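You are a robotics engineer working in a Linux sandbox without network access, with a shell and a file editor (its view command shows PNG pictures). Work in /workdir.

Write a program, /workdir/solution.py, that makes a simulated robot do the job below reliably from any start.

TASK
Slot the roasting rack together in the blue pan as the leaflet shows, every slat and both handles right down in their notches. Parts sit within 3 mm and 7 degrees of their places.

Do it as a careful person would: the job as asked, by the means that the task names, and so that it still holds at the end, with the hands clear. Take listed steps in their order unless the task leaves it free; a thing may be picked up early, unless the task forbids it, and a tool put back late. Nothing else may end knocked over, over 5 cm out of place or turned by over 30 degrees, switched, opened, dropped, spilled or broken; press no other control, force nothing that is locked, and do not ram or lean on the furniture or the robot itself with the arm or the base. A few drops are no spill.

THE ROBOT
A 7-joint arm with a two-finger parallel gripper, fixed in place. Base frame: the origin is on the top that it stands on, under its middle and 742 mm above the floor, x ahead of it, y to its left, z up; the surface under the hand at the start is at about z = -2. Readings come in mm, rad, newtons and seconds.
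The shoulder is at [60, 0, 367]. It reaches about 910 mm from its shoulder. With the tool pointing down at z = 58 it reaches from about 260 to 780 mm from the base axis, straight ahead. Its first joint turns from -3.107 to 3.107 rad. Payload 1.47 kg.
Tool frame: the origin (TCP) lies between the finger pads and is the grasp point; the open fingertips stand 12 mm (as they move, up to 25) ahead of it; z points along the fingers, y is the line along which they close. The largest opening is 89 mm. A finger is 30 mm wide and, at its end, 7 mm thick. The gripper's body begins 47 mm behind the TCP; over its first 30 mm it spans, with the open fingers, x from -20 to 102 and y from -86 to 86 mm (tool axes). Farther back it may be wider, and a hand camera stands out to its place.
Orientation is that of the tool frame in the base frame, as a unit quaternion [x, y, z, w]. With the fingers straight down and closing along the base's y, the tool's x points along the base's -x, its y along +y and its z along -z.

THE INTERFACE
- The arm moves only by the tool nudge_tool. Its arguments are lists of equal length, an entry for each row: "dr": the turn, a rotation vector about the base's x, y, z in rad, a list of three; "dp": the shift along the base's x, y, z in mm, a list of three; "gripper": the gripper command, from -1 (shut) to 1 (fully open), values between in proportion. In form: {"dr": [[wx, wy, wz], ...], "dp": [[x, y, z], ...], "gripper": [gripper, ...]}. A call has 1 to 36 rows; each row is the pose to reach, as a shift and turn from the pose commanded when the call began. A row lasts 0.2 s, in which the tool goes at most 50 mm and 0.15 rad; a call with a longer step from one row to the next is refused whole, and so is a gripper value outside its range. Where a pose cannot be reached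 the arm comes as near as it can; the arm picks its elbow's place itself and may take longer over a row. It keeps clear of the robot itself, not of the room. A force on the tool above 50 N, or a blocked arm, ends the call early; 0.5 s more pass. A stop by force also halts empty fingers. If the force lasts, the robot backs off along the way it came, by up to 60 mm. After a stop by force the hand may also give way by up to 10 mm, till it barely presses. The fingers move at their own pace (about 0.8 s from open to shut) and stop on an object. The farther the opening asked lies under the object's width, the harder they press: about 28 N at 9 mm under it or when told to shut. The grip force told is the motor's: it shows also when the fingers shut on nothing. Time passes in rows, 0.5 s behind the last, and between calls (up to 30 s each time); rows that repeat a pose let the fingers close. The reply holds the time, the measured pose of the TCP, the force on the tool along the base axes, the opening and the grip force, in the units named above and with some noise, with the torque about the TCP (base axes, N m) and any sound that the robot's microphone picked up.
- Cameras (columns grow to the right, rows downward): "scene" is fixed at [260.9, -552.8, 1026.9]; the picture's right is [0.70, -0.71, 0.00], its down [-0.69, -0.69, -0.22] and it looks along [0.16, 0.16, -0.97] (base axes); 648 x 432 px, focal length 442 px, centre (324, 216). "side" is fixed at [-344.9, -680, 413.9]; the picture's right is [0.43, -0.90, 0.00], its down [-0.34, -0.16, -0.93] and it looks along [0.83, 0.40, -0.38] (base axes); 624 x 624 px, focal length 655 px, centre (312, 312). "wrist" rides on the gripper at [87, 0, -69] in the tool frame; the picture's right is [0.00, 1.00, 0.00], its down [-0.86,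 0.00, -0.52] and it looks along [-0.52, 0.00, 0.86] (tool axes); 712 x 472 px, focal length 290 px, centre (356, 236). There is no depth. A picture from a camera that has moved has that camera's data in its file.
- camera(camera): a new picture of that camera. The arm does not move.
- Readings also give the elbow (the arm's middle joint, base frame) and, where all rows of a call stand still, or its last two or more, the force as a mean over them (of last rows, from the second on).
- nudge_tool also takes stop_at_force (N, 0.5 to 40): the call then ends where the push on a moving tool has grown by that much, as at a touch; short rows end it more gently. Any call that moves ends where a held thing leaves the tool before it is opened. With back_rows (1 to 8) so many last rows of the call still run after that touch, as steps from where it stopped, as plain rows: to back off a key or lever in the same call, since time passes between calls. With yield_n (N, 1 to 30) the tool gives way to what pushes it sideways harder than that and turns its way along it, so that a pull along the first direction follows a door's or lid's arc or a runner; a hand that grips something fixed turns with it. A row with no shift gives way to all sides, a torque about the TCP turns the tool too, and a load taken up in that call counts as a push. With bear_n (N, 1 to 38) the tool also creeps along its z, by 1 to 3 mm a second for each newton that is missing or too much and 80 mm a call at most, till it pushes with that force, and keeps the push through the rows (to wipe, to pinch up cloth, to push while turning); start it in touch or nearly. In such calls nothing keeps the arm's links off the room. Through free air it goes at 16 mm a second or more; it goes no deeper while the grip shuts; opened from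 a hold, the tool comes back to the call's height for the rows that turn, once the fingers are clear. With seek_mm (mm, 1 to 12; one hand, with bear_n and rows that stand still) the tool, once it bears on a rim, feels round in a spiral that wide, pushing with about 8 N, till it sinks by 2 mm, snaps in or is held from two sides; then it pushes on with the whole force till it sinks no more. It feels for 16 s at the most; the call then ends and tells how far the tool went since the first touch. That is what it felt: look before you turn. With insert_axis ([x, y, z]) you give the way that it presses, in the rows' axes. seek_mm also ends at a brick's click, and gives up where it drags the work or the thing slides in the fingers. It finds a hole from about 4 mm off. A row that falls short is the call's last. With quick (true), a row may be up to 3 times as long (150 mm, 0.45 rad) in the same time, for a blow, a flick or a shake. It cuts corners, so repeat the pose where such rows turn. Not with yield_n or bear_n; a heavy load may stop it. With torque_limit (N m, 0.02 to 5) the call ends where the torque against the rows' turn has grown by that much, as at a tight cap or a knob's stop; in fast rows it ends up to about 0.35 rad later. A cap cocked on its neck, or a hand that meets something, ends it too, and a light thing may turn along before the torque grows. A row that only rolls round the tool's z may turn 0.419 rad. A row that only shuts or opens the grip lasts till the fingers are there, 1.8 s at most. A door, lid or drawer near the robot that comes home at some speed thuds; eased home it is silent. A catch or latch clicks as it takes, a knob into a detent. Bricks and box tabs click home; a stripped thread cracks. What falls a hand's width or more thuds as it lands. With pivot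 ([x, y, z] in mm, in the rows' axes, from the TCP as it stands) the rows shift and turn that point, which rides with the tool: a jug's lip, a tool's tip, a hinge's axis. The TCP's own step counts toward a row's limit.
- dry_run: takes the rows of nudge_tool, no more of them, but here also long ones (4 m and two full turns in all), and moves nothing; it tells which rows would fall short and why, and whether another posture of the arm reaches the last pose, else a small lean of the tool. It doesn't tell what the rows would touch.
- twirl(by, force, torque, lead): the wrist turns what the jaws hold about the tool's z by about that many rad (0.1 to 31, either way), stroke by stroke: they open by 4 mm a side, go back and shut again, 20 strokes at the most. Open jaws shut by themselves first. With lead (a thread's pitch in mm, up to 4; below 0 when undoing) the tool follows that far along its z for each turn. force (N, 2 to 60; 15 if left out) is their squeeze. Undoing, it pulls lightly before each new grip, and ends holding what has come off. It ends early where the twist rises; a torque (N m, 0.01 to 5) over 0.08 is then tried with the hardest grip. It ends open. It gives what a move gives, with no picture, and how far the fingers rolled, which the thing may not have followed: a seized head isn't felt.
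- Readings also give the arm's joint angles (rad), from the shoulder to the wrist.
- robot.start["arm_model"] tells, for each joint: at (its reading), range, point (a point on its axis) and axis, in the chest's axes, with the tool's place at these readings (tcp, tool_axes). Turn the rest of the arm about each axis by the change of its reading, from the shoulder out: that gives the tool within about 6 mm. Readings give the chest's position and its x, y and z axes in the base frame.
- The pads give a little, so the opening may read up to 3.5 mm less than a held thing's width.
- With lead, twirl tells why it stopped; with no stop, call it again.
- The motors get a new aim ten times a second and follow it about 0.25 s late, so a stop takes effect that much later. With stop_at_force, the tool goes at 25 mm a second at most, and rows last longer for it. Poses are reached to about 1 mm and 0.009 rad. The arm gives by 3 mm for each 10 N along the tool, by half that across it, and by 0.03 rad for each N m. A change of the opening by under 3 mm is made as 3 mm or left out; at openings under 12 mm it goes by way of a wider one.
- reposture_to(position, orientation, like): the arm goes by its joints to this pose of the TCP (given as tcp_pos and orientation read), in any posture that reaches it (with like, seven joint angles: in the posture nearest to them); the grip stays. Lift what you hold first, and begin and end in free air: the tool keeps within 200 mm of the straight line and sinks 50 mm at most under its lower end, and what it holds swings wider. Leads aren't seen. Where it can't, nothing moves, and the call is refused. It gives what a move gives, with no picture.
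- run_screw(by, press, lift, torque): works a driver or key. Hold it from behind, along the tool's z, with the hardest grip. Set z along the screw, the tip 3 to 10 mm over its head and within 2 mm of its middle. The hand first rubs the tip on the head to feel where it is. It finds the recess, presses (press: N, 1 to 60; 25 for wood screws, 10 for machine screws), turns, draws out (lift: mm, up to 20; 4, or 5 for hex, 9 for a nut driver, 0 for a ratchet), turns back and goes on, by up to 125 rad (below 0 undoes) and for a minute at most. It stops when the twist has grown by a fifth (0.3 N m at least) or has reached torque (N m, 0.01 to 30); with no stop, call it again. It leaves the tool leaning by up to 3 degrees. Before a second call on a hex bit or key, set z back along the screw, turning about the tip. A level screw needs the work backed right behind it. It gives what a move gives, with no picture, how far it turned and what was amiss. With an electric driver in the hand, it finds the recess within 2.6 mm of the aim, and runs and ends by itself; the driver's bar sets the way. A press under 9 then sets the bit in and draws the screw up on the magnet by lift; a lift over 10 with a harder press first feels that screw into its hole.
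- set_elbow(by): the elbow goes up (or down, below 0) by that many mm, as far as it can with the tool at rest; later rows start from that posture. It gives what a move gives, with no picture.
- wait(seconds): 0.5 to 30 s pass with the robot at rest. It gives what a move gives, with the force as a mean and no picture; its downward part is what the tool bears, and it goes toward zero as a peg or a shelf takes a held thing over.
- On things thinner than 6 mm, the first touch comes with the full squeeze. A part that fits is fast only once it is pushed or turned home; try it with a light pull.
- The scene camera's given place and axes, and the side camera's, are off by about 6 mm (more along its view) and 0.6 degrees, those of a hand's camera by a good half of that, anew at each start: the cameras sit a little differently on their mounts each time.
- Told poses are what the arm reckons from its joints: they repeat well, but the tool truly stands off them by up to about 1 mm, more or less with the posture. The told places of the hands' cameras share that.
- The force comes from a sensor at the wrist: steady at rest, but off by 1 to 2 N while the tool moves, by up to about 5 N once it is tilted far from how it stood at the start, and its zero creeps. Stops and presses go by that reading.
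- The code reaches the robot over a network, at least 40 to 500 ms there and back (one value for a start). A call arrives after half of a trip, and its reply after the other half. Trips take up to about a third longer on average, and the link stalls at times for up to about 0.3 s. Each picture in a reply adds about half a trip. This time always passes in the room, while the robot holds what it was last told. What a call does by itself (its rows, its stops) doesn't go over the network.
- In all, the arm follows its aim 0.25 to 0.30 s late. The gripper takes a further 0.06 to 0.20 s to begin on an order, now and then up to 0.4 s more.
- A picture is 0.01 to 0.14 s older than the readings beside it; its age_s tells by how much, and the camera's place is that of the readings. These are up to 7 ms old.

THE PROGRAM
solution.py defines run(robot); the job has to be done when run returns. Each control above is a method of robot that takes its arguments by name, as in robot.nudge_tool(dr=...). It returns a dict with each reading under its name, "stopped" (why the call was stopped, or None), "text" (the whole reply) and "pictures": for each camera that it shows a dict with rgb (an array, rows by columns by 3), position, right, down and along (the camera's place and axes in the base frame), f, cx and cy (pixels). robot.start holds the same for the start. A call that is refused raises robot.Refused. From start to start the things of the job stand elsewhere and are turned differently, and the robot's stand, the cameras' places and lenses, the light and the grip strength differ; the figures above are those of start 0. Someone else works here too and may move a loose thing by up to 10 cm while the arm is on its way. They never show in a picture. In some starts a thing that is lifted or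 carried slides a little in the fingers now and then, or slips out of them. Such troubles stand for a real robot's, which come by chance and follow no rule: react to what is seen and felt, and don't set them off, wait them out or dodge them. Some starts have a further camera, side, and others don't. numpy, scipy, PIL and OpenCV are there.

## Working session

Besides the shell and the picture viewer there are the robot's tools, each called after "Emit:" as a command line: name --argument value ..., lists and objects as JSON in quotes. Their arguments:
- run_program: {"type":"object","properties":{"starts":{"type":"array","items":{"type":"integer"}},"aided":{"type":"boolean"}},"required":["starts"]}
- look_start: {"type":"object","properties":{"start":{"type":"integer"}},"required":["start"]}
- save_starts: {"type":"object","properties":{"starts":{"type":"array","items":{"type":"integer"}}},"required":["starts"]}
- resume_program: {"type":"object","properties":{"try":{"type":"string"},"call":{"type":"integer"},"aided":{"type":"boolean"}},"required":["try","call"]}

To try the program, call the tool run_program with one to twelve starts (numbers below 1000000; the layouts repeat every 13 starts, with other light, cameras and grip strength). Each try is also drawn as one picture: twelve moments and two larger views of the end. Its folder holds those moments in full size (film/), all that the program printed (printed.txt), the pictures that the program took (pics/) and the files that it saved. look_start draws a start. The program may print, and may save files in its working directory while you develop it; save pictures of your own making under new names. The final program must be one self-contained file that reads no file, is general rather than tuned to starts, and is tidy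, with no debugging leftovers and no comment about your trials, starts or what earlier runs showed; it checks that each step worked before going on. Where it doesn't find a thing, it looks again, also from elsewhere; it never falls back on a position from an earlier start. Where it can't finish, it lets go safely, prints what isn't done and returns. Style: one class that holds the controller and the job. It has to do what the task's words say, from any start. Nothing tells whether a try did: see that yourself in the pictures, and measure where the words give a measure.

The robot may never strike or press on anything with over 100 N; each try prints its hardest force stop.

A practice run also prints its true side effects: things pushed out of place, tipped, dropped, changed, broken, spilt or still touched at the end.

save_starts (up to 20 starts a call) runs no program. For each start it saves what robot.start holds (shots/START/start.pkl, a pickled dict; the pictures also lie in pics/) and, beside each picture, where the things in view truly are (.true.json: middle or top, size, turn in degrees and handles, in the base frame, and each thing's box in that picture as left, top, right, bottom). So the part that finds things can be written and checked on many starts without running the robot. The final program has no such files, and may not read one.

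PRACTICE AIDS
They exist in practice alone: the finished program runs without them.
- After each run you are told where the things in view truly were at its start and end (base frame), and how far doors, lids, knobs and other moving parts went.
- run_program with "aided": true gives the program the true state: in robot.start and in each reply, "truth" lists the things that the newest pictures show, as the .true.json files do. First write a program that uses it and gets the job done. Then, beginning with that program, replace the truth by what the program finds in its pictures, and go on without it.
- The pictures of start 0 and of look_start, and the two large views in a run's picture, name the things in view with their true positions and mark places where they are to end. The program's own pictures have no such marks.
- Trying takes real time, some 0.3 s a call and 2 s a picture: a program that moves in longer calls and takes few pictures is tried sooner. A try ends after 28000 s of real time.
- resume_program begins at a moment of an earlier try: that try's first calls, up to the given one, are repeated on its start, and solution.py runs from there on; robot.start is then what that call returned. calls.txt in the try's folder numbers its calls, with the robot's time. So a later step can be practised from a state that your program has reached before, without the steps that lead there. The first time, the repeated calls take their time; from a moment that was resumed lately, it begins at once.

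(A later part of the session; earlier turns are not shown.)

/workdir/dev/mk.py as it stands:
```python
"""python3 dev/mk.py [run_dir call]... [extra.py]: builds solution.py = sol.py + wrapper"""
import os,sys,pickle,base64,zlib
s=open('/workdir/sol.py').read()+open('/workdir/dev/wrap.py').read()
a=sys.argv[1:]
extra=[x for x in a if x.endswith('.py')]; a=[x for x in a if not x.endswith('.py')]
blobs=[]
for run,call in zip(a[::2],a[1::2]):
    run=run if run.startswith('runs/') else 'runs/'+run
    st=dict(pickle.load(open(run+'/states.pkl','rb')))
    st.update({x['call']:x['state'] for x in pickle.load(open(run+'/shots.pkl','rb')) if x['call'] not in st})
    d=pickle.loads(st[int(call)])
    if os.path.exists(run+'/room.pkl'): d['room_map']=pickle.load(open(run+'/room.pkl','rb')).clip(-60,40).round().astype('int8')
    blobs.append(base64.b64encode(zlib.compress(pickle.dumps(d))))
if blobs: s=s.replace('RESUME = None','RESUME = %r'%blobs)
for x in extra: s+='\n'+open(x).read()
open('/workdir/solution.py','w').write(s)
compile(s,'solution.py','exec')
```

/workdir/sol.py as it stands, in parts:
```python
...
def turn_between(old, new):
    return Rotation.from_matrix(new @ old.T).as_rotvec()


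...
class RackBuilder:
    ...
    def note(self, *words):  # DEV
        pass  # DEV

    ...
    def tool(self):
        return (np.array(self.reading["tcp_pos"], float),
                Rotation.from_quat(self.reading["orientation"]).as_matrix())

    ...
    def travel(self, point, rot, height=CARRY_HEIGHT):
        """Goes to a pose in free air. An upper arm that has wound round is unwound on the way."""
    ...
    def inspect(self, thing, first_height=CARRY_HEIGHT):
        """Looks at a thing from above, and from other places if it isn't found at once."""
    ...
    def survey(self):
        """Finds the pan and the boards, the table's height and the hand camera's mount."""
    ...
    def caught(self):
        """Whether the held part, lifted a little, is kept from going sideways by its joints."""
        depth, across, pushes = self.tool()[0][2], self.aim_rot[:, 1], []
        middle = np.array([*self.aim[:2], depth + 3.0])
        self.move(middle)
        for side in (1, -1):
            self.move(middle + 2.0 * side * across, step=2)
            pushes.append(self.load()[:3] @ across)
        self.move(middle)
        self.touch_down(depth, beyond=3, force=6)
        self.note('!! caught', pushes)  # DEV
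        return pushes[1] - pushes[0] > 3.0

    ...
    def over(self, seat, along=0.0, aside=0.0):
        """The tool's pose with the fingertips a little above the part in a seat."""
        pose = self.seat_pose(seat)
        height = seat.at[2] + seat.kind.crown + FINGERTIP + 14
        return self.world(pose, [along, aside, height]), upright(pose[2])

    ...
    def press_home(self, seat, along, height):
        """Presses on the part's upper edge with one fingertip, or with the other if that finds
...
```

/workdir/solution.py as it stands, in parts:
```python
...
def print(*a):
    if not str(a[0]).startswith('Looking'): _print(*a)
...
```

Emit:
resume_program --try "034_start46" --call 61 --aided true

```text
start 46: the program ran to its end; ended at 308 s after 140 calls; force stops 0; side effects: none; picture: runs/037_start46/film.png
truly, at the start (base frame, mm): blue roasting pan middle [488.0, -10.0, 13.0], turned 140.0 degrees; notched plate middle [267.0, 271.0, 40.0], turned -113.0 degrees; notched plate middle [221.0, 290.0, 40.0], turned -113.0 degrees; red lifting handle middle [359.0, 231.0, 39.0], turned -113.0 degrees; steel slat middle [797.0, -228.0, 18.0], turned -132.0 degrees; steel slat middle [774.0, -207.0, 18.0], turned -132.0 degrees; steel slat middle [751.0, -187.0, 18.0], turned -132.0 degrees; steel slat middle [728.0, -166.0, 18.0], turned -132.0 degrees; steel slat middle [705.0, -145.0, 18.0], turned -132.0 degrees; steel slat middle [682.0, -125.0, 18.0], turned -132.0 degrees; steel slat middle [659.0, -104.0, 18.0], turned -132.0 degrees; red lifting handle middle [313.0, 251.0, 39.0], turned -113.0 degrees; plate board middle [290.0, 261.0, 7.0], turned 157.0 degrees
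truly, at the end (base frame, mm): blue roasting pan middle [379.0, 43.0, 13.0], turned 141.0 degrees; notched plate middle [306.0, 104.0, 32.0], turned -129.0 degrees; notched plate middle [453.0, -17.0, 32.0], turned -129.0 degrees; red lifting handle middle [293.0, 292.0, 39.0], turned -113.0 degrees; steel slat middle [738.0, -120.0, 18.0], turned -132.0 degrees; steel slat middle [715.0, -100.0, 18.0], turned -132.0 degrees; steel slat middle [692.0, -79.0, 18.0], turned -132.0 degrees; steel slat middle [681.0, -44.0, 18.0], turned -132.0 degrees; steel slat middle [645.0, -38.0, 18.0], turned -132.0 degrees; steel slat middle [622.0, -17.0, 18.0], turned -132.0 degrees; steel slat middle [380.0, 43.0, 34.0], turned 141.0 degrees; red lifting handle middle [247.0, 312.0, 39.0], turned -113.0 degrees; rack leaflet middle [328.0, -236.0, 128.0], turned 139.0 degrees; slat board middle [668.0, -58.0, 5.0], turned 138.0 degrees; plate board middle [226.0, 322.0, 7.0], turned 157.0 degrees
calls 140 clock 307.9 cpu 1 | !! caught [-0.39 0.25]; !! caught [-4.23 2.51]; !! caught [-0.13 0.30]; !! wiggle 3.00 9.50 -0.20; !! caught [-2.55 1.78]; !! caught [-0.30 -0.27]; !! wiggle 3.00 2.40 1.90; !! caught [-2.23 2.63]
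```

```bash
cd /workdir && dev/lg 037_start46 | grep -v elbow
```

```text
0 === PART 0 plate
2 trace 10.7 -0.80 0.40 1.21 0 0.17
5 grip 3.20 [-0.70 0.30 0.10] [0.07 0.66 0]
23 !! caught [-0.39 0.25]
23 TEST miss 19.9 False
28 first gap -0.30
36 !! caught [-4.23 2.51]
36 TEST in True
45 pressed -0.10
46 TRUE seat [-1.20 0.02 -0.30] 0 pan [1.09 0.89]
46 === PART 1 plate
48 trace 0.75 2.20 -0.23 1 0 0.01
51 grip 3.20 [1.90 -1.60 0.60] [1.17 -0.73 0]
69 !! caught [-0.13 0.30]
69 TEST miss 20.2 False
73 TRUE SHIFT [1.54 -0.32 10.9 5] 2.80
74 first gap 9.50
76 TRUE SHIFT [2.45 0.34 10.9 0] 2.80
77 !! wiggle 3 9.50 -0.20
85 !! caught [-2.55 1.78]
85 TEST in True
94 pressed -0.50
95 TRUE seat [-2.43 0.40 -0.30] 0 pan [1.37 1.46]
95 === PART 2 slat
97 trace -0.75 -0.20 0.23 1.40 0 0.37
100 grip 3.20 [-1 0.70 -0.20] [-0.39 0.02 0]
103 TRUE SHIFT [1.69 0 21 0] 2.80
118 !! caught [-0.30 -0.27]
118 TEST miss 22.3 False
123 first gap 2.40
125 !! wiggle 3 2.40 1.90
132 !! caught [-2.23 2.63]
132 TEST in True
138 pressed -0.70
139 TRUE seat [-1.54 -0.91 -0.30] 0 pan [0.77 -0.27]
```

```bash
cd /workdir && sed -i 's/return pushes\[1\] - pushes\[0\] > 3.0/return pushes[1] - pushes[0] > 2.2/' sol.py && cp sol.py dev/sol_v8.py && cat > dev/fin.py <<'EOF'
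"""builds the clean solution.py from sol.py"""
import re
s=''.join(l for l in open('/workdir/sol.py') if not l.rstrip().endswith('# DEV'))
s=re.sub(r'\n\n\n(    )',r'\n\n\1',s)
compile(s,'solution.py','exec')
assert 'note(' not in s and 'DEV' not in s
open('/workdir/solution.py','w').write(s)
print(len(s.splitlines()),'lines; longest',max(map(len,s.splitlines())))
EOF
python3 dev/fin.py
```

```text
1865 lines; longest 100
```

Emit:
run_program --starts '[70,71,72,73,74,75,76,77,78,79,80,82]'

```text
start 70: the program ran to its end; ended at 668 s after 375 calls; force stops 0; side effects: none; picture: runs/038_start70/film.png
truly, at the start (base frame, mm): blue roasting pan middle [486.0, -314.0, 14.0], turned -75.0 degrees; notched plate middle [794.0, -286.0, 41.0], turned 93.0 degrees; notched plate middle [843.0, -283.0, 41.0], turned 93.0 degrees; red lifting handle middle [694.0, -290.0, 41.0], turned 93.0 degrees; steel slat middle [66.0, -286.0, 19.0], turned 92.0 degrees; steel slat middle [97.0, -285.0, 19.0], turned 92.0 degrees; steel slat middle [128.0, -284.0, 19.0], turned 92.0 degrees; steel slat middle [159.0, -282.0, 19.0], turned 92.0 degrees; steel slat middle [190.0, -281.0, 19.0], turned 92.0 degrees; steel slat middle [221.0, -280.0, 19.0], turned 92.0 degrees; steel slat middle [252.0, -278.0, 19.0], turned 92.0 degrees; red lifting handle middle [744.0, -288.0, 41.0], turned 93.0 degrees; slat board middle [159.0, -282.0, 6.0], turned 2.0 degrees
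truly, at the end (base frame, mm): blue roasting pan middle [481.0, -346.0, 14.0], turned -74.0 degrees; notched plate middle [455.0, -255.0, 33.0], turned -164.0 degrees; notched plate middle [508.0, -437.0, 33.0], turned -164.0 degrees; red lifting handle middle [389.0, -372.0, 79.0], turned 106.0 degrees; steel slat middle [550.0, -326.0, 52.0], turned 106.0 degrees; steel slat middle [412.0, -366.0, 52.0], turned 106.0 degrees; steel slat middle [527.0, -333.0, 46.0], turned 106.0 degrees; steel slat middle [435.0, -359.0, 46.0], turned 106.0 degrees; steel slat middle [504.0, -339.0, 41.0], turned 106.0 degrees; steel slat middle [458.0, -352.0, 41.0], turned 106.0 degrees; steel slat middle [481.0, -346.0, 35.0], turned 106.0 degrees; red lifting handle middle [573.0, -319.0, 79.0], turned 106.0 degrees; plate board middle [770.0, -281.0, 8.0], turned 3.0 degrees; rack leaflet middle [510.0, -12.0, 129.0], turned 4.0 degrees
The rack is slotted together.

start 71: the program ran to its end; ended at 723 s after 378 calls; force stops 0; side effects: none; picture: runs/038_start71/film.png
truly, at the start (base frame, mm): blue roasting pan middle [439.0, 320.0, 11.0], turned 91.0 degrees; notched plate middle [504.0, 676.0, 38.0], turned 173.0 degrees; notched plate middle [510.0, 725.0, 38.0], turned 173.0 degrees; red lifting handle middle [491.0, 576.0, 38.0], turned 173.0 degrees; steel slat middle [424.0, -64.0, 16.0], turned 176.0 degrees; steel slat middle [426.0, -33.0, 16.0], turned 176.0 degrees; steel slat middle [428.0, -2.0, 16.0], turned 176.0 degrees; steel slat middle [430.0, 29.0, 16.0], turned 176.0 degrees; steel slat middle [432.0, 60.0, 16.0], turned 176.0 degrees; steel slat middle [435.0, 91.0, 16.0], turned 176.0 degrees; steel slat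 middle [437.0, 122.0, 16.0], turned 176.0 degrees; red lifting handle middle [497.0, 626.0, 38.0], turned 173.0 degrees; rack leaflet middle [137.0, 403.0, 126.0], turned 94.0 degrees
truly, at the end (base frame, mm): blue roasting pan middle [445.0, 317.0, 11.0], turned 93.0 degrees; notched plate middle [441.0, 412.0, 30.0], turned -177.0 degrees; notched plate middle [451.0, 222.0, 30.0], turned -177.0 degrees; red lifting handle middle [350.0, 312.0, 76.0], turned -87.0 degrees; steel slat middle [518.0, 321.0, 49.0], turned -87.0 degrees; steel slat middle [374.0, 313.0, 49.0], turned -87.0 degrees; steel slat middle [493.0, 320.0, 43.0], turned -87.0 degrees; steel slat middle [398.0, 315.0, 43.0], turned -87.0 degrees; steel slat middle [470.0, 319.0, 38.0], turned -87.0 degrees; steel slat middle [422.0, 316.0, 38.0], turned -87.0 degrees; steel slat middle [446.0, 317.0, 32.0], turned -87.0 degrees; red lifting handle middle [542.0, 322.0, 76.0], turned -87.0 degrees; plate board middle [501.0, 649.0, 5.0], turned 83.0 degrees; rack leaflet middle [137.0, 403.0, 126.0], turned 94.0 degrees; slat board middle [431.0, 25.0, 3.0], turned 86.0 degrees
The rack is slotted together.

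start 72: the program ran to its end; ended at 1051 s after 605 calls; force stops 0; side effects: none; picture: runs/038_start72/film.png
truly, at the start (base frame, mm): blue roasting pan middle [488.0, -10.0, 17.0], turned 140.0 degrees; notched plate middle [267.0, 271.0, 44.0], turned -113.0 degrees; notched plate middle [221.0, 290.0, 44.0], turned -113.0 degrees; red lifting handle middle [359.0, 231.0, 43.0], turned -113.0 degrees; steel slat middle [797.0, -228.0, 22.0], turned -132.0 degrees; steel slat middle [774.0, -207.0, 22.0], turned -132.0 degrees; steel slat middle [751.0, -187.0, 22.0], turned -132.0 degrees; steel slat middle [728.0, -166.0, 22.0], turned -132.0 degrees; steel slat middle [705.0, -145.0, 22.0], turned -132.0 degrees; steel slat middle [682.0, -125.0, 22.0], turned -132.0 degrees; steel slat middle [659.0, -104.0, 22.0], turned -132.0 degrees; red lifting handle middle [313.0, 251.0, 43.0], turned -113.0 degrees; rack leaflet middle [328.0, -236.0, 131.0], turned 139.0 degrees; slat board middle [728.0, -166.0, 9.0], turned 138.0 degrees
truly, at the end (base frame, mm): blue roasting pan middle [486.0, -9.0, 17.0], turned 141.0 degrees; notched plate middle [412.0, 51.0, 36.0], turned -129.0 degrees; notched plate middle [560.0, -68.0, 36.0], turned -129.0 degrees; red lifting handle middle [426.0, -83.0, 81.0], turned 142.0 degrees; steel slat middle [531.0, 48.0, 54.0], turned 141.0 degrees; steel slat middle [440.0, -64.0, 54.0], turned 141.0 degrees; steel slat middle [516.0, 29.0, 49.0], turned 141.0 degrees; steel slat middle [456.0, -46.0, 49.0], turned 142.0 degrees; steel slat middle [501.0, 10.0, 43.0], turned 142.0 degrees; steel slat middle [471.0, -27.0, 43.0], turned 141.0 degrees; steel slat middle [486.0, -8.0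, 38.0], turned 141.0 degrees; red lifting handle middle [311.0, 250.0, 43.0], turned -113.0 degrees; plate board middle [287.0, 260.0, 11.0], turned 157.0 degrees; blue napkin middle [37.0, 434.0, 18.0], its own corners [[92.0, 337.0, -1.0], [-29.0, 372.0, 0.0], [36.0, 554.0, 0.0], [40.0, 453.0, 43.0]], 24% lying open
Not done: a handle does not go into its place. Still to go in: handle, handle.

start 73: the program ran to its end; ended at 732 s after 426 calls; force stops 0; side effects: none; picture: runs/038_start73/film.png
truly, at the start (base frame, mm): blue roasting pan middle [207.0, -387.0, 8.0], turned 85.0 degrees; notched plate middle [319.0, -70.0, 35.0], turned 174.0 degrees; notched plate middle [324.0, -20.0, 35.0], turned 174.0 degrees; red lifting handle middle [309.0, -169.0, 35.0], turned 174.0 degrees; steel slat middle [194.0, -773.0, 13.0], turned 173.0 degrees; steel slat middle [197.0, -742.0, 13.0], turned 173.0 degrees; steel slat middle [201.0, -711.0, 13.0], turned 173.0 degrees; steel slat middle [205.0, -681.0, 13.0], turned 173.0 degrees; steel slat middle [209.0, -650.0, 13.0], turned 173.0 degrees; steel slat middle [213.0, -619.0, 13.0], turned 173.0 degrees; steel slat middle [216.0, -588.0, 13.0], turned 173.0 degrees; red lifting handle middle [314.0, -120.0, 35.0], turned 174.0 degrees; rack leaflet middle [-62.0, -356.0, 123.0], turned 77.0 degrees; plate board middle [316.0, -95.0, 2.0], turned 84.0 degrees; slat board middle [205.0, -681.0, 0.0], turned 83.0 degrees
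truly, at the end (base frame, mm): blue roasting pan middle [212.0, -381.0, 8.0], turned 85.0 degrees; notched plate middle [219.0, -286.0, 27.0], turned 175.0 degrees; notched plate middle [204.0, -476.0, 27.0], turned 175.0 degrees; red lifting handle middle [116.0, -373.0, 73.0], turned 85.0 degrees; steel slat middle [283.0, -386.0, 46.0], turned 85.0 degrees; steel slat middle [140.0, -375.0, 46.0], turned 85.0 degrees; steel slat middle [260.0, -384.0, 40.0], turned 85.0 degrees; steel slat middle [164.0, -377.0, 40.0], turned 85.0 degrees; steel slat middle [236.0, -383.0, 35.0], turned 85.0 degrees; steel slat middle [188.0, -379.0, 35.0], turned 85.0 degrees; steel slat middle [211.0, -381.0, 29.0], turned 85.0 degrees; red lifting handle middle [307.0, -388.0, 73.0], turned 85.0 degrees; slat board middle [205.0, -683.0, 0.0], turned 83.0 degrees; rack leaflet middle [-62.0, -356.0, 123.0], turned 77.0 degrees; plate board middle [317.0, -97.0, 2.0], turned 85.0 degrees
Looking for it: a slat slipped out of the fingers.
The rack is slotted together.

start 74: the program ran to its end; ended at 1218 s after 648 calls; force stops 0; side effects: none; picture: runs/038_start74/film.png
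truly, at the start (base frame, mm): blue roasting pan middle [217.0, 526.0, 15.0], turned 91.0 degrees; notched plate middle [235.0, 871.0, 42.0], turned 171.0 degrees; notched plate middle [243.0, 920.0, 42.0], turned 171.0 degrees; red lifting handle middle [219.0, 772.0, 42.0], turned 171.0 degrees; steel slat middle [288.0, 133.0, 20.0], turned -169.0 degrees; steel slat middle [282.0, 163.0, 20.0], turned -169.0 degrees; steel slat middle [276.0, 194.0, 20.0], turned -169.0 degrees; steel slat middle [270.0, 224.0, 20.0], turned -169.0 degrees; steel slat middle [264.0, 255.0, 20.0], turned -169.0 degrees; steel slat middle [258.0, 285.0, 20.0], turned -169.0 degrees; steel slat middle [252.0, 315.0, 20.0], turned -169.0 degrees; red lifting handle middle [227.0, 821.0, 42.0], turned 171.0 degrees; slat board middle [270.0, 224.0, 7.0], turned 101.0 degrees; rack leaflet middle [-76.0, 490.0, 130.0], turned 91.0 degrees
truly, at the end (base frame, mm): blue roasting pan middle [223.0, 525.0, 15.0], turned 92.0 degrees; notched plate middle [220.0, 620.0, 34.0], turned -178.0 degrees; notched plate middle [227.0, 430.0, 34.0], turned 2.0 degrees; red lifting handle middle [127.0, 522.0, 80.0], turned -88.0 degrees; steel slat middle [295.0, 527.0, 53.0], turned -88.0 degrees; steel slat middle [152.0, 522.0, 53.0], turned -88.0 degrees; steel slat middle [271.0, 526.0, 47.0], turned -88.0 degrees; steel slat middle [176.0, 523.0, 47.0], turned -88.0 degrees; steel slat middle [247.0, 526.0, 42.0], turned -88.0 degrees; steel slat middle [199.0, 524.0, 42.0], turned -88.0 degrees; steel slat middle [224.0, 525.0, 36.0], turned -88.0 degrees; red lifting handle middle [319.0, 528.0, 80.0], turned -88.0 degrees; plate board middle [231.0, 846.0, 9.0], turned 81.0 degrees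; slat board middle [270.0, 222.0, 7.0], turned 101.0 degrees; rack leaflet middle [-76.0, 490.0, 130.0], turned 91.0 degrees
Looking for it: a plate slipped out of the fingers.
Looking for it: a slat slipped out of the fingers.
Looking for it: a slat slipped out of the fingers.
Looking for it: a slat slipped out of the fingers.
Looking for it: a slat slipped out of the fingers.
Looking for it: a slat slipped out of the fingers.
The rack is slotted together.

start 75: the program ran to its end; ended at 681 s after 372 calls; force stops 0; side effects: none; picture: runs/038_start75/film.png
truly, at the start (base frame, mm): blue roasting pan middle [598.0, 47.0, 16.0], turned 135.0 degrees; notched plate middle [796.0, 293.0, 43.0], turned 143.0 degrees; notched plate middle [826.0, 333.0, 43.0], turned 143.0 degrees; red lifting handle middle [735.0, 213.0, 42.0], turned 143.0 degrees; steel slat middle [287.0, -218.0, 21.0], turned 136.0 degrees; steel slat middle [308.0, -196.0, 21.0], turned 136.0 degrees; steel slat middle [330.0, -173.0, 21.0], turned 136.0 degrees; steel slat middle [351.0, -151.0, 21.0], turned 136.0 degrees; steel slat middle [372.0, -128.0, 21.0], turned 136.0 degrees; steel slat middle [394.0, -106.0, 21.0], turned 136.0 degrees; steel slat middle [415.0, -83.0, 21.0], turned 136.0 degrees; red lifting handle middle [765.0, 253.0, 42.0], turned 143.0 degrees; slat board middle [351.0, -151.0, 8.0], turned 46.0 degrees
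truly, at the end (base frame, mm): blue roasting pan middle [597.0, 43.0, 16.0], turned 135.0 degrees; notched plate middle [531.0, 111.0, 35.0], turned -135.0 degrees; notched plate middle [665.0, -23.0, 35.0], turned -135.0 degrees; red lifting handle middle [531.0, -24.0, 80.0], turned 135.0 degrees; steel slat middle [649.0, 94.0, 53.0], turned 135.0 degrees; steel slat middle [547.0, -7.0, 53.0], turned 135.0 degrees; steel slat middle [632.0, 77.0, 48.0], turned 135.0 degrees; steel slat middle [564.0, 9.0, 48.0], turned 135.0 degrees; steel slat middle [615.0, 60.0, 42.0], turned 135.0 degrees; steel slat middle [581.0, 26.0, 42.0], turned 135.0 degrees; steel slat middle [598.0, 44.0, 37.0], turned 135.0 degrees; red lifting handle middle [666.0, 112.0, 80.0], turned 135.0 degrees; plate board middle [778.0, 274.0, 10.0], turned 52.0 degrees; rack leaflet middle [357.0, 310.0, 130.0], turned 35.0 degrees
The rack is slotted together.

start 76: the program ran to its end; ended at 703 s after 353 calls; force stops 0; side effects: none; picture: runs/038_start76/film.png
truly, at the start (base frame, mm): blue roasting pan middle [450.0, -365.0, 16.0], turned 5.0 degrees; notched plate middle [751.0, -271.0, 43.0], turned 92.0 degrees; notched plate middle [801.0, -270.0, 43.0], turned 92.0 degrees; red lifting handle middle [651.0, -274.0, 42.0], turned 92.0 degrees; steel slat middle [31.0, -337.0, 21.0], turned 91.0 degrees; steel slat middle [62.0, -336.0, 21.0], turned 91.0 degrees; steel slat middle [93.0, -335.0, 21.0], turned 91.0 degrees; steel slat middle [124.0, -334.0, 21.0], turned 91.0 degrees; steel slat middle [155.0, -334.0, 21.0], turned 91.0 degrees; steel slat middle [186.0, -333.0, 21.0], turned 91.0 degrees; steel slat middle [217.0, -332.0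, 21.0], turned 91.0 degrees; red lifting handle middle [701.0, -273.0, 42.0], turned 92.0 degrees; rack leaflet middle [461.0, -24.0, 131.0], turned 10.0 degrees; slat board middle [124.0, -334.0, 8.0], turned 1.0 degrees
truly, at the end (base frame, mm): blue roasting pan middle [446.0, -371.0, 16.0], turned 5.0 degrees; notched plate middle [541.0, -364.0, 35.0], turned 95.0 degrees; notched plate middle [352.0, -380.0, 35.0], turned 95.0 degrees; red lifting handle middle [438.0, -276.0, 81.0], turned -175.0 degrees; steel slat middle [452.0, -444.0, 53.0], turned -175.0 degrees; steel slat middle [440.0, -300.0, 53.0], turned -175.0 degrees; steel slat middle [450.0, -420.0, 48.0], turned -175.0 degrees; steel slat middle [442.0, -324.0, 48.0], turned -175.0 degrees; steel slat middle [448.0, -395.0, 42.0], turned -175.0 degrees; steel slat middle [444.0, -348.0, 42.0], turned -175.0 degrees; steel slat middle [446.0, -372.0, 37.0], turned -175.0 degrees; red lifting handle middle [455.0, -467.0, 81.0], turned -175.0 degrees; plate board middle [730.0, -275.0, 10.0], turned 1.0 degrees; slat board middle [124.0, -334.0, 8.0], turned 1.0 degrees; rack leaflet middle [461.0, -24.0, 131.0], turned 10.0 degrees
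The rack is slotted together.

start 77: the program ran to its end; ended at 680 s after 374 calls; force stops 0; side effects: none; picture: runs/038_start77/film.png
truly, at the start (base frame, mm): blue roasting pan middle [525.0, -250.0, 9.0], turned -69.0 degrees; notched plate middle [832.0, -204.0, 36.0], turned 98.0 degrees; notched plate middle [881.0, -196.0, 36.0], turned 98.0 degrees; red lifting handle middle [733.0, -218.0, 35.0], turned 98.0 degrees; steel slat middle [117.0, -293.0, 14.0], turned 97.0 degrees; steel slat middle [148.0, -290.0, 14.0], turned 97.0 degrees; steel slat middle [179.0, -286.0, 14.0], turned 97.0 degrees; steel slat middle [209.0, -282.0, 14.0], turned 97.0 degrees; steel slat middle [240.0, -279.0, 14.0], turned 97.0 degrees; steel slat middle [271.0, -275.0, 14.0], turned 97.0 degrees; steel slat middle [302.0, -272.0, 14.0], turned 97.0 degrees; red lifting handle middle [782.0, -211.0, 35.0], turned 98.0 degrees; rack leaflet middle [468.0, 44.0, 123.0], turned 16.0 degrees; plate board middle [807.0, -207.0, 3.0], turned 8.0 degrees; slat board middle [209.0, -282.0, 1.0], turned 7.0 degrees
truly, at the end (base frame, mm): blue roasting pan middle [520.0, -252.0, 9.0], turned -69.0 degrees; notched plate middle [486.0, -163.0, 28.0], turned -159.0 degrees; notched plate middle [555.0, -341.0, 28.0], turned -159.0 degrees; red lifting handle middle [431.0, -286.0, 73.0], turned 111.0 degrees; steel slat middle [587.0, -226.0, 46.0], turned 111.0 degrees; steel slat middle [453.0, -278.0, 46.0], turned 111.0 degrees; steel slat middle [565.0, -235.0, 41.0], turned 111.0 degrees; steel slat middle [475.0, -269.0, 41.0], turned 111.0 degrees; steel slat middle [542.0, -243.0, 35.0], turned 111.0 degrees; steel slat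 middle [497.0, -261.0, 35.0], turned 111.0 degrees; steel slat middle [520.0, -252.0, 30.0], turned 111.0 degrees; red lifting handle middle [610.0, -217.0, 73.0], turned 111.0 degrees; plate board middle [811.0, -206.0, 3.0], turned 8.0 degrees; rack leaflet middle [468.0, 44.0, 123.0], turned 16.0 degrees
The rack is slotted together.

start 78: the program ran to its end; ended at 688 s after 390 calls; force stops 0; side effects: none; picture: runs/038_start78/film.png
truly, at the start (base frame, mm): blue roasting pan middle [456.0, -351.0, 8.0], turned -10.0 degrees; notched plate middle [771.0, -346.0, 35.0], turned 87.0 degrees; notched plate middle [821.0, -348.0, 35.0], turned 87.0 degrees; red lifting handle middle [672.0, -341.0, 35.0], turned 87.0 degrees; steel slat middle [43.0, -311.0, 13.0], turned 93.0 degrees; steel slat middle [74.0, -309.0, 13.0], turned 93.0 degrees; steel slat middle [105.0, -307.0, 13.0], turned 93.0 degrees; steel slat middle [136.0, -306.0, 13.0], turned 93.0 degrees; steel slat middle [167.0, -304.0, 13.0], turned 93.0 degrees; steel slat middle [198.0, -303.0, 13.0], turned 93.0 degrees; steel slat middle [229.0, -301.0, 13.0], turned 93.0 degrees; red lifting handle middle [722.0, -343.0, 35.0], turned 87.0 degrees; slat board middle [136.0, -306.0, 0.0], turned 3.0 degrees; rack leaflet middle [490.0, -50.0, 123.0], turned -1.0 degrees
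truly, at the end (base frame, mm): blue roasting pan middle [451.0, -358.0, 8.0], turned -9.0 degrees; notched plate middle [357.0, -344.0, 27.0], turned 81.0 degrees; notched plate middle [545.0, -373.0, 27.0], turned 81.0 degrees; red lifting handle middle [436.0, -453.0, 73.0], turned 171.0 degrees; steel slat middle [462.0, -288.0, 46.0], turned 171.0 degrees; steel slat middle [439.0, -430.0, 46.0], turned 171.0 degrees; steel slat middle [458.0, -311.0, 40.0], turned 171.0 degrees; steel slat middle [443.0, -406.0, 40.0], turned 171.0 degrees; steel slat middle [454.0, -335.0, 35.0], turned 171.0 degrees; steel slat middle [447.0, -382.0, 35.0], turned 171.0 degrees; steel slat middle [451.0, -359.0, 29.0], turned 171.0 degrees; red lifting handle middle [466.0, -263.0, 73.0], turned 171.0 degrees; rack leaflet middle [490.0, -50.0, 123.0], turned -1.0 degrees; plate board middle [748.0, -342.0, 2.0], turned -3.0 degrees; slat board middle [134.0, -305.0, 0.0], turned 3.0 degrees
The rack is slotted together.

start 79: the program ran to its end; ended at 609 s after 373 calls; force stops 0; side effects: none; picture: runs/038_start79/film.png
truly, at the start (base frame, mm): blue roasting pan middle [279.0, -357.0, 11.0], turned 95.0 degrees; notched plate middle [345.0, -6.0, 38.0], turned 171.0 degrees; notched plate middle [353.0, 43.0, 38.0], turned 171.0 degrees; red lifting handle middle [329.0, -105.0, 38.0], turned 171.0 degrees; steel slat middle [283.0, -745.0, 16.0], turned 178.0 degrees; steel slat middle [284.0, -714.0, 16.0], turned 178.0 degrees; steel slat middle [285.0, -683.0, 16.0], turned 178.0 degrees; steel slat middle [287.0, -652.0, 16.0], turned 178.0 degrees; steel slat middle [288.0, -621.0, 16.0], turned 178.0 degrees; steel slat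 middle [289.0, -590.0, 16.0], turned 178.0 degrees; steel slat middle [291.0, -560.0, 16.0], turned 178.0 degrees; red lifting handle middle [337.0, -55.0, 38.0], turned 171.0 degrees; rack leaflet middle [11.0, -369.0, 126.0], turned 86.0 degrees; plate board middle [341.0, -31.0, 5.0], turned 81.0 degrees
truly, at the end (base frame, mm): blue roasting pan middle [283.0, -357.0, 11.0], turned 94.0 degrees; notched plate middle [276.0, -262.0, 30.0], turned -176.0 degrees; notched plate middle [289.0, -451.0, 30.0], turned -176.0 degrees; red lifting handle middle [187.0, -363.0, 76.0], turned 94.0 degrees; steel slat middle [354.0, -351.0, 49.0], turned 94.0 degrees; steel slat middle [211.0, -362.0, 49.0], turned 94.0 degrees; steel slat middle [331.0, -352.0, 43.0], turned 94.0 degrees; steel slat middle [235.0, -360.0, 43.0], turned 94.0 degrees; steel slat middle [307.0, -354.0, 38.0], turned 94.0 degrees; steel slat middle [259.0, -358.0, 38.0], turned 94.0 degrees; steel slat middle [283.0, -356.0, 32.0], turned 94.0 degrees; red lifting handle middle [378.0, -349.0, 76.0], turned 94.0 degrees; slat board middle [287.0, -654.0, 3.0], turned 87.0 degrees; rack leaflet middle [11.0, -369.0, 126.0], turned 86.0 degrees; plate board middle [339.0, -31.0, 5.0], turned 81.0 degrees
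The rack is slotted together.

start 80: the program ran to its end; ended at 705 s after 366 calls; force stops 0; side effects: none; picture: runs/038_start80/film.png
truly, at the start (base frame, mm): blue roasting pan middle [396.0, 463.0, 13.0], turned 76.0 degrees; notched plate middle [407.0, 795.0, 40.0], turned 179.0 degrees; notched plate middle [408.0, 845.0, 40.0], turned 179.0 degrees; red lifting handle middle [405.0, 695.0, 39.0], turned 179.0 degrees; steel slat middle [338.0, 57.0, 18.0], turned 175.0 degrees; steel slat middle [341.0, 88.0, 18.0], turned 175.0 degrees; steel slat middle [344.0, 119.0, 18.0], turned 175.0 degrees; steel slat middle [346.0, 150.0, 18.0], turned 175.0 degrees; steel slat middle [349.0, 180.0, 18.0], turned 175.0 degrees; steel slat middle [352.0, 211.0, 18.0], turned 175.0 degrees; steel slat middle [355.0, 242.0, 18.0], turned 175.0 degrees; red lifting handle middle [406.0, 745.0, 39.0], turned 179.0 degrees; rack leaflet middle [48.0, 436.0, 128.0], turned 93.0 degrees; slat board middle [346.0, 150.0, 5.0], turned 85.0 degrees
truly, at the end (base frame, mm): blue roasting pan middle [402.0, 459.0, 13.0], turned 76.0 degrees; notched plate middle [425.0, 551.0, 32.0], turned 166.0 degrees; notched plate middle [380.0, 367.0, 32.0], turned 166.0 degrees; red lifting handle middle [309.0, 482.0, 78.0], turned -104.0 degrees; steel slat middle [473.0, 442.0, 50.0], turned -104.0 degrees; steel slat middle [332.0, 476.0, 50.0], turned -104.0 degrees; steel slat middle [449.0, 447.0, 45.0], turned -104.0 degrees; steel slat middle [356.0, 470.0, 45.0], turned -104.0 degrees; steel slat middle [426.0, 453.0, 39.0], turned -104.0 degrees; steel slat middle [379.0, 464.0, 39.0], turned -104.0 degrees; steel slat middle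 [402.0, 458.0, 34.0], turned -104.0 degrees; red lifting handle middle [495.0, 436.0, 78.0], turned -104.0 degrees; plate board middle [409.0, 769.0, 7.0], turned 89.0 degrees; slat board middle [346.0, 152.0, 5.0], turned 84.0 degrees
The rack is slotted together.

start 82: the program ran to its end; ended at 685 s after 388 calls; force stops 0; side effects: none; picture: runs/038_start82/film.png
truly, at the start (base frame, mm): blue roasting pan middle [431.0, -364.0, 10.0], turned 168.0 degrees; notched plate middle [760.0, -383.0, 37.0], turned 92.0 degrees; notched plate middle [810.0, -382.0, 37.0], turned 92.0 degrees; red lifting handle middle [660.0, -386.0, 37.0], turned 92.0 degrees; steel slat middle [20.0, -368.0, 15.0], turned 90.0 degrees; steel slat middle [51.0, -368.0, 15.0], turned 90.0 degrees; steel slat middle [82.0, -368.0, 15.0], turned 90.0 degrees; steel slat middle [113.0, -368.0, 15.0], turned 90.0 degrees; steel slat middle [144.0, -368.0, 15.0], turned 90.0 degrees; steel slat middle [175.0, -367.0, 15.0], turned 90.0 degrees; steel slat middle [206.0, -367.0, 15.0], turned 90.0 degrees; red lifting handle middle [710.0, -384.0, 37.0], turned 92.0 degrees; rack leaflet middle [466.0, -95.0, 125.0], turned 0.0 degrees; plate board middle [735.0, -384.0, 4.0], turned 2.0 degrees
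truly, at the end (base frame, mm): blue roasting pan middle [430.0, -366.0, 10.0], turned 168.0 degrees; notched plate middle [337.0, -347.0, 29.0], turned 78.0 degrees; notched plate middle [523.0, -386.0, 29.0], turned 78.0 degrees; red lifting handle middle [409.0, -460.0, 75.0], turned 168.0 degrees; steel slat middle [445.0, -296.0, 48.0], turned 168.0 degrees; steel slat middle [415.0, -436.0, 48.0], turned 168.0 degrees; steel slat middle [440.0, -319.0, 42.0], turned 168.0 degrees; steel slat middle [419.0, -413.0, 42.0], turned 168.0 degrees; steel slat middle [434.0, -343.0, 37.0], turned 168.0 degrees; steel slat middle [424.0, -390.0, 37.0], turned 168.0 degrees; steel slat middle [429.0, -366.0, 31.0], turned 168.0 degrees; red lifting handle middle [450.0, -273.0, 75.0], turned 168.0 degrees; rack leaflet middle [466.0, -95.0, 125.0], turned 0.0 degrees; plate board middle [737.0, -383.0, 4.0], turned 2.0 degrees; slat board middle [112.0, -366.0, 2.0], turned 1.0 degrees
The rack is slotted together.
```

```bash
cd /workdir && ls runs/038_start72 runs/038_start72/pics | head -30; ls runs/038_start72/pics | wc -l; sed -n 300,400p runs/038_start72/calls.txt | awk '{printf "%s:%s:%s ", $1,$2,substr($4,1,3)}'
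```

```text
runs/038_start72:
calls.txt
film
film.png
pics
printed.txt
solution.py

runs/038_start72/pics:
000_scene.json
000_scene.png
000_side.json
000_side.png
000_wrist.json
000_wrist.png
004_scene.json
004_scene.png
005_wrist.json
005_wrist.png
009_wrist.json
009_wrist.png
011_wrist.json
011_wrist.png
014_wrist.json
014_wrist.png
021_scene.json
021_scene.png
024_wrist.json
024_wrist.png
029_wrist.json
156
300:475.4:nud 301:478.8:nud 302:479.9:rep 303:481.0:set 304:482.1:set 305:482.1:cam 306:485.4:nud 307:485.5:cam 308:488.7:nud 309:488.8:cam 310:491.8:nud 311:492.9:set 312:493.8:set 313:493.9:cam 314:507.8:nud 315:509.0:nud 316:512.0:nud 317:513.4:nud 318:514.8:nud 319:517.4:nud 320:518.6:nud 321:518.7:cam 322:519.8:nud 323:520.8:nud 324:522.6:nud 325:525.7:nud 326:526.9:nud 327:534.1:nud 328:535.2:nud 329:536.0:nud 330:537.0:nud 331:538.2:nud 332:539.6:nud 333:541.0:nud 334:542.8:nud 335:544.6:nud 336:548.0:nud 337:549.2:rep 338:550.2:set 339:551.3:set 340:551.4:cam 341:554.5:nud 342:554.5:cam 343:557.5:nud 344:557.6:cam 345:560.9:nud 346:562.0:set 347:562.9:set 348:562.9:cam 349:576.4:nud 350:577.6:nud 351:580.6:nud 352:582.0:nud 353:583.4:nud 354:586.2:nud 355:587.5:nud 356:587.5:cam 357:588.6:nud 358:589.6:nud 359:591.4:nud 360:594.5:nud 361:595.6:nud 362:602.8:nud 363:604.0:nud 364:604.8:nud 365:605.8:nud 366:607.1:nud 367:608.5:nud 368:609.9:nud 369:611.8:nud 370:613.5:nud 371:617.0:nud 372:618.1:rep 373:619.1:set 374:620.3:set 375:620.3:cam 376:623.4:nud 377:623.4:cam 378:626.7:nud 379:627.6:set 380:628.5:set 381:628.5:cam 382:631.6:nud 383:632.6:set 384:633.8:set 385:633.9:cam 386:647.9:nud 387:648.8:set 388:649.7:set 389:650.9:nud 390:653.9:nud 391:655.3:nud 392:656.7:nud 393:659.5:nud 394:660.8:nud 395:660.8:cam 396:662.0:nud 397:663.0:nud 398:664.8:nud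 399:667.9:nud 400:669.1:nud 
```

View /workdir/runs/038_start72/film.png

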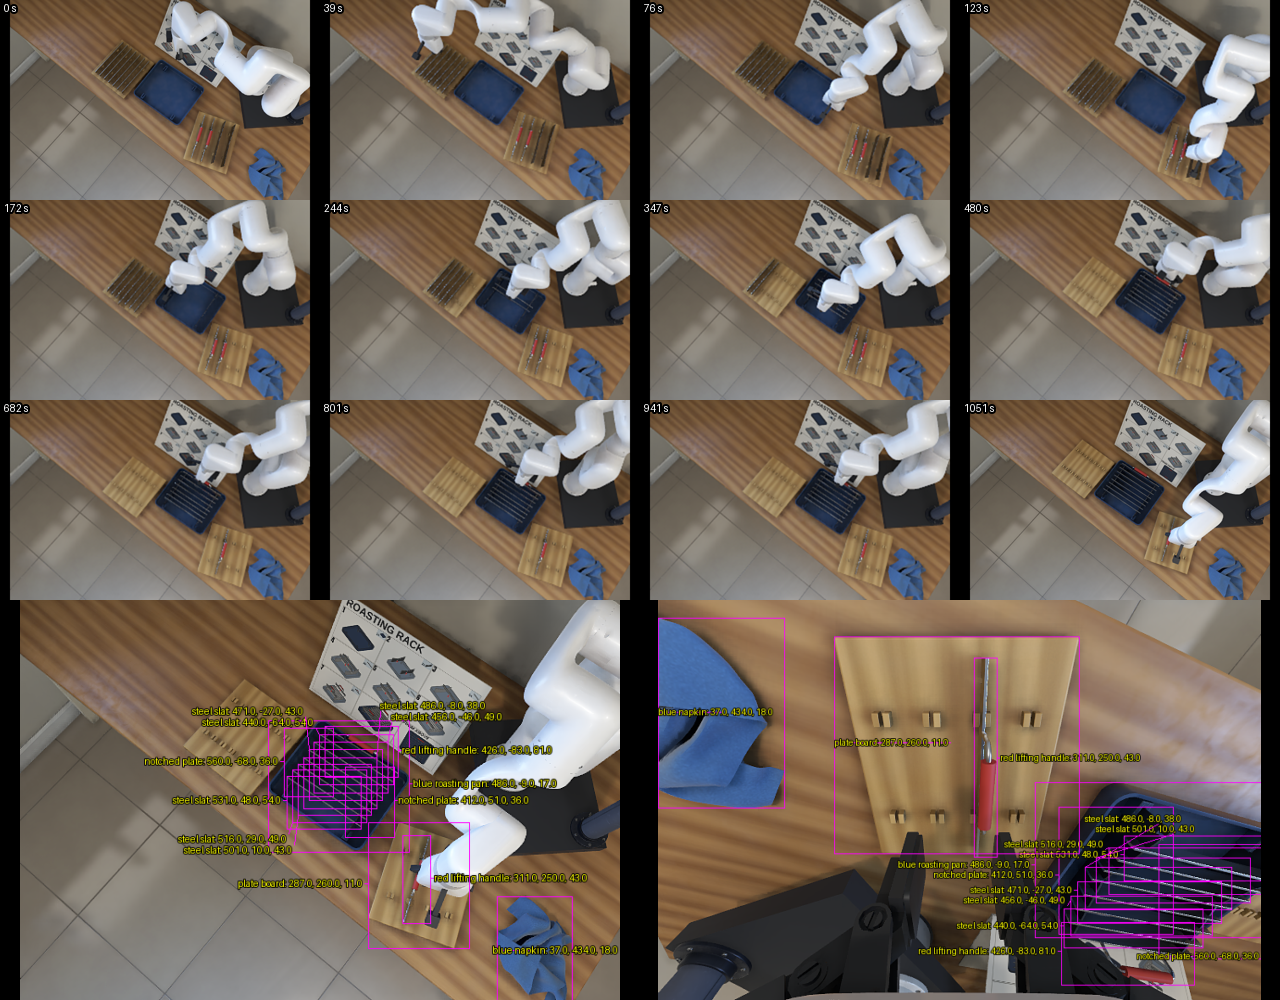

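```bash
cd /workdir && python3 dev/mk.py
```

```text
(no output)
```

Emit:
run_program --starts '[72,70]' --aided true

```text
start 72: the program ran to its end; ended at 621 s after 370 calls; force stops 0; side effects: none; picture: runs/039_start72/film.png
truly, at the start (base frame, mm): blue roasting pan middle [488.0, -10.0, 17.0], turned 140.0 degrees; notched plate middle [267.0, 271.0, 44.0], turned -113.0 degrees; notched plate middle [221.0, 290.0, 44.0], turned -113.0 degrees; red lifting handle middle [359.0, 231.0, 43.0], turned -113.0 degrees; steel slat middle [797.0, -228.0, 22.0], turned -132.0 degrees; steel slat middle [774.0, -207.0, 22.0], turned -132.0 degrees; steel slat middle [751.0, -187.0, 22.0], turned -132.0 degrees; steel slat middle [728.0, -166.0, 22.0], turned -132.0 degrees; steel slat middle [705.0, -145.0, 22.0], turned -132.0 degrees; steel slat middle [682.0, -125.0, 22.0], turned -132.0 degrees; steel slat middle [659.0, -104.0, 22.0], turned -132.0 degrees; red lifting handle middle [313.0, 251.0, 43.0], turned -113.0 degrees; rack leaflet middle [328.0, -236.0, 131.0], turned 139.0 degrees; slat board middle [728.0, -166.0, 9.0], turned 138.0 degrees
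truly, at the end (base frame, mm): blue roasting pan middle [484.0, -9.0, 17.0], turned 141.0 degrees; notched plate middle [411.0, 52.0, 36.0], turned -129.0 degrees; notched plate middle [558.0, -68.0, 36.0], turned -129.0 degrees; red lifting handle middle [423.0, -84.0, 81.0], turned 141.0 degrees; steel slat middle [530.0, 47.0, 54.0], turned 141.0 degrees; steel slat middle [439.0, -64.0, 54.0], turned 141.0 degrees; steel slat middle [514.0, 29.0, 49.0], turned 141.0 degrees; steel slat middle [454.0, -46.0, 49.0], turned 141.0 degrees; steel slat middle [499.0, 10.0, 43.0], turned 141.0 degrees; steel slat middle [469.0, -27.0, 43.0], turned 141.0 degrees; steel slat middle [485.0, -8.0, 38.0], turned 141.0 degrees; red lifting handle middle [545.0, 66.0, 81.0], turned 141.0 degrees; slat board middle [728.0, -167.0, 9.0], turned 138.0 degrees; rack leaflet middle [328.0, -236.0, 131.0], turned 139.0 degrees; plate board middle [292.0, 259.0, 11.0], turned 157.0 degrees
The rack is slotted together.
calls 370 clock 620.6 cpu 12 | !! pinch -5.38

start 70: the program ran to its end; ended at 671 s after 381 calls; force stops 0; side effects: none; picture: runs/039_start70/film.png
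truly, at the start (base frame, mm): blue roasting pan middle [486.0, -314.0, 14.0], turned -75.0 degrees; notched plate middle [794.0, -286.0, 41.0], turned 93.0 degrees; notched plate middle [843.0, -283.0, 41.0], turned 93.0 degrees; red lifting handle middle [694.0, -290.0, 41.0], turned 93.0 degrees; steel slat middle [66.0, -286.0, 19.0], turned 92.0 degrees; steel slat middle [97.0, -285.0, 19.0], turned 92.0 degrees; steel slat middle [128.0, -284.0, 19.0], turned 92.0 degrees; steel slat middle [159.0, -282.0, 19.0], turned 92.0 degrees; steel slat middle [190.0, -281.0, 19.0], turned 92.0 degrees; steel slat middle [221.0, -280.0, 19.0], turned 92.0 degrees; steel slat middle [252.0, -278.0, 19.0], turned 92.0 degrees; red lifting handle middle [744.0, -288.0, 41.0], turned 93.0 degrees; slat board middle [159.0, -282.0, 6.0], turned 2.0 degrees
truly, at the end (base frame, mm): blue roasting pan middle [482.0, -315.0, 14.0], turned -75.0 degrees; notched plate middle [458.0, -223.0, 33.0], turned -165.0 degrees; notched plate middle [507.0, -407.0, 33.0], turned -165.0 degrees; red lifting handle middle [390.0, -340.0, 79.0], turned 105.0 degrees; steel slat middle [552.0, -296.0, 52.0], turned 105.0 degrees; steel slat middle [413.0, -334.0, 52.0], turned 105.0 degrees; steel slat middle [529.0, -303.0, 46.0], turned 105.0 degrees; steel slat middle [436.0, -327.0, 46.0], turned 105.0 degrees; steel slat middle [506.0, -309.0, 41.0], turned 105.0 degrees; steel slat middle [459.0, -321.0, 41.0], turned 105.0 degrees; steel slat middle [483.0, -315.0, 35.0], turned 105.0 degrees; red lifting handle middle [575.0, -290.0, 79.0], turned 105.0 degrees; plate board middle [771.0, -280.0, 8.0], turned 3.0 degrees; rack leaflet middle [510.0, -12.0, 129.0], turned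 4.0 degrees
The rack is slotted together.
calls 381 clock 670.7 cpu 12 | !! pinch -4.62; !! pinch 5.88
```

```bash
cd /workdir && sed -n 235,301p runs/038_start72/calls.txt | awk '{printf "%s:%.1f:%s ", $1,$2-p,substr($4,1,3); p=$2}'; echo; dev/lg 039_start72 | grep -E "touched|plan|pressed|first gap|PART (9|10)|slide"; cat > dev/t_probe.py <<'EOF'
def ENTRY(d):
    d.survey()
    d.aim, d.aim_rot = d.tool()
    d.note('at', d.aim, d.reading['joint angles'], d.reading['text'][:300])
    d.jaws=0
    d.inspect(d.pan)
    seat = d.seats[9]
    d.travel(*d.over(seat))
    f = d.follow
    def follow(path, **o):
        r = f(path, **o)
        d.note('F', path[-1][0], d.tool()[0]-path[-1][0], np.degrees(turn_between(d.tool()[1],path[-1][1])), d.reading['ft_force'], (d.reading['stopped'] or '')[:80])
        return r
    d.follow = follow
    for probe in seat.kind.probes:
        d.note('RESULT', d.press_home(seat, *probe), d.reading['joint angles'])
EOF
python3 dev/mk.py 039_start72 $(grep -m1 "PART 9" runs/039_start72/log.txt | awk '{print $1}') dev/t_probe.py
```

```text
235:374.4:cam 236:1.1:nud 237:1.0:nud 238:1.8:nud 239:3.4:nud 240:1.0:nud 241:0.8:nud 242:1.0:nud 243:0.8:nud 244:1.0:nud 245:0.8:nud 246:1.0:nud 247:1.6:nud 248:1.2:nud 249:1.2:nud 250:2.7:nud 251:1.1:nud 252:1.0:nud 253:4.2:nud 254:1.4:set 255:0.1:cam 256:1.5:nud 257:2.0:nud 258:1.4:nud 259:1.6:nud 260:1.4:nud 261:3.2:nud 262:0.9:set 263:0.9:set 264:0.1:cam 265:1.0:nud 266:1.0:nud 267:1.8:nud 268:3.4:nud 269:1.2:nud 270:0.8:nud 271:1.0:nud 272:1.4:nud 273:1.2:nud 274:1.2:nud 275:2.7:nud 276:1.0:nud 277:1.0:nud 278:3.3:nud 279:3.6:rep 280:2.6:nud 281:0.1:cam 282:1.3:nud 283:2.4:nud 284:1.4:nud 285:1.6:nud 286:1.4:nud 287:3.6:nud 288:0.1:cam 289:1.1:nud 290:1.0:nud 291:1.7:nud 292:3.4:nud 293:1.3:nud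 294:0.7:nud 295:1.1:nud 296:2.4:nud 297:1.5:nud 298:1.5:nud 299:2.2:nud 300:1.8:nud 301:3.4:nud 
17 touched -0.80 -4.73
24 plan cost 167.5
24 plan [[-110 50] [-49.3 124.7] [-61.6 72.2]]
26 slide plate board [268.4 270.7 55.2] [205.7 343 55.2] [[0 0 0] -0.26] 3
39 slide pan [379.1 82.4 43.2] [269.7 132.4 43.2] [[0 0 0] -0.62] 4
52 slide slat board [728.4 -166 40.2] [679.1 -41.3 40.2] [[0 0 0] -1.08] 3
77 first gap 0
84 pressed -0.10
99 first gap -0.40
106 pressed 0
121 first gap -0.10
127 pressed -0.60
142 first gap -0.53
149 pressed -0.23
165 first gap -0.23
174 pressed -0.93
190 first gap -0.36
197 pressed -0.36
214 first gap -0.56
221 pressed -0.86
237 first gap 0.01
244 pressed -0.29
260 first gap -0.29
267 pressed -0.49
268 === PART 9 handle
282 first gap 0.48
289 pressed -0.02
293 pressed -0.02
294 === PART 10 handle
309 first gap -0.22
315 pressed -0.52
318 pressed -0.12
321 slide slat board [641.9 50.4 37.2] [700.3 -59.9 37.2] [[0 0 0] 0.82] 14
334 slide pan [490 -49.1 43.2] [598.3 -102.5 43.2] [[0 0 0] -0.99] 4
347 slide plate board [272.5 237.3 37.2] [338.1 175.4 37.2] [[0 0 0] 1.25] 14
```

Emit:
resume_program --try "038_start72" --call 334 --aided true

```text
start 72: the program ran to its end; ended at 566 s after 10 calls; force stops 0; side effects: none; picture: runs/040_start72/film.png
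truly, at the start (base frame, mm): blue roasting pan middle [488.0, -10.0, 17.0], turned 140.0 degrees; notched plate middle [267.0, 271.0, 44.0], turned -113.0 degrees; notched plate middle [221.0, 290.0, 44.0], turned -113.0 degrees; red lifting handle middle [359.0, 231.0, 43.0], turned -113.0 degrees; steel slat middle [797.0, -228.0, 22.0], turned -132.0 degrees; steel slat middle [774.0, -207.0, 22.0], turned -132.0 degrees; steel slat middle [751.0, -187.0, 22.0], turned -132.0 degrees; steel slat middle [728.0, -166.0, 22.0], turned -132.0 degrees; steel slat middle [705.0, -145.0, 22.0], turned -132.0 degrees; steel slat middle [682.0, -125.0, 22.0], turned -132.0 degrees; steel slat middle [659.0, -104.0, 22.0], turned -132.0 degrees; red lifting handle middle [313.0, 251.0, 43.0], turned -113.0 degrees; rack leaflet middle [328.0, -236.0, 131.0], turned 139.0 degrees; slat board middle [728.0, -166.0, 9.0], turned 138.0 degrees
truly, at the end (base frame, mm): blue roasting pan middle [381.0, 44.0, 17.0], turned 141.0 degrees; notched plate middle [307.0, 104.0, 36.0], turned -129.0 degrees; notched plate middle [455.0, -16.0, 36.0], turned -129.0 degrees; red lifting handle middle [321.0, -31.0, 81.0], turned 141.0 degrees; steel slat middle [427.0, 100.0, 54.0], turned 141.0 degrees; steel slat middle [335.0, -12.0, 54.0], turned 141.0 degrees; steel slat middle [411.0, 82.0, 49.0], turned 141.0 degrees; steel slat middle [350.0, 7.0, 49.0], turned 141.0 degrees; steel slat middle [396.0, 63.0, 43.0], turned 141.0 degrees; steel slat middle [365.0, 26.0, 43.0], turned 141.0 degrees; steel slat middle [381.0, 45.0, 38.0], turned 141.0 degrees; red lifting handle middle [251.0, 314.0, 43.0], turned -113.0 degrees; rack leaflet middle [328.0, -236.0, 131.0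], turned 139.0 degrees; slat board middle [668.0, -59.0, 9.0], turned 139.0 degrees
calls 10 clock 565.6 cpu 0 | !! pressed 40.78; !! pressed 41.08
```

```bash
cd /workdir && W=420 dev/lg 040_start72
```

```text
1 at [263 19.9 144] [-0.14 -0.62 0.41 3.16 0.42 0.59 0.53] taken
5 F [263.8 19.5 151.9] [-0.31 -0.26 -0.02] [-0.22 0.08 0] [0.50 0.60 0] 
6 F [263.8 19.5 90.9] [-0.11 -0.26 44.7] [-0.25 -0.03 0] [0.30 0.20 0.30] 
6 !! pressed 40.7
7 F [263.8 19.5 151.9] [-0.41 -0.26 45.6] [-0.22 0.08 0.15] [0.50 0.20 -0.20] 
7 RESULT False [-0.16 -0.89 0.35 3.10 0.34 0.93 0.54]
8 F [381.9 -76.1 151.9] [0.17 -0.19 44.6] [-0.25 -0.03 0] [0.10 0.30 0.20] 
9 F [381.9 -76.1 90.9] [0.37 0.21 45] [-0.25 -0.03 0] [0.40 0.60 0.40] 
9 !! pressed 41
10 F [381.9 -76.1 151.9] [-0.53 0.41 45.1] [-0.22 0.08 0] [0.40 0.20 0.20] 
10 RESULT False [-0.47 -0.25 0.25 2.71 0.10 0.68 0.37]
```

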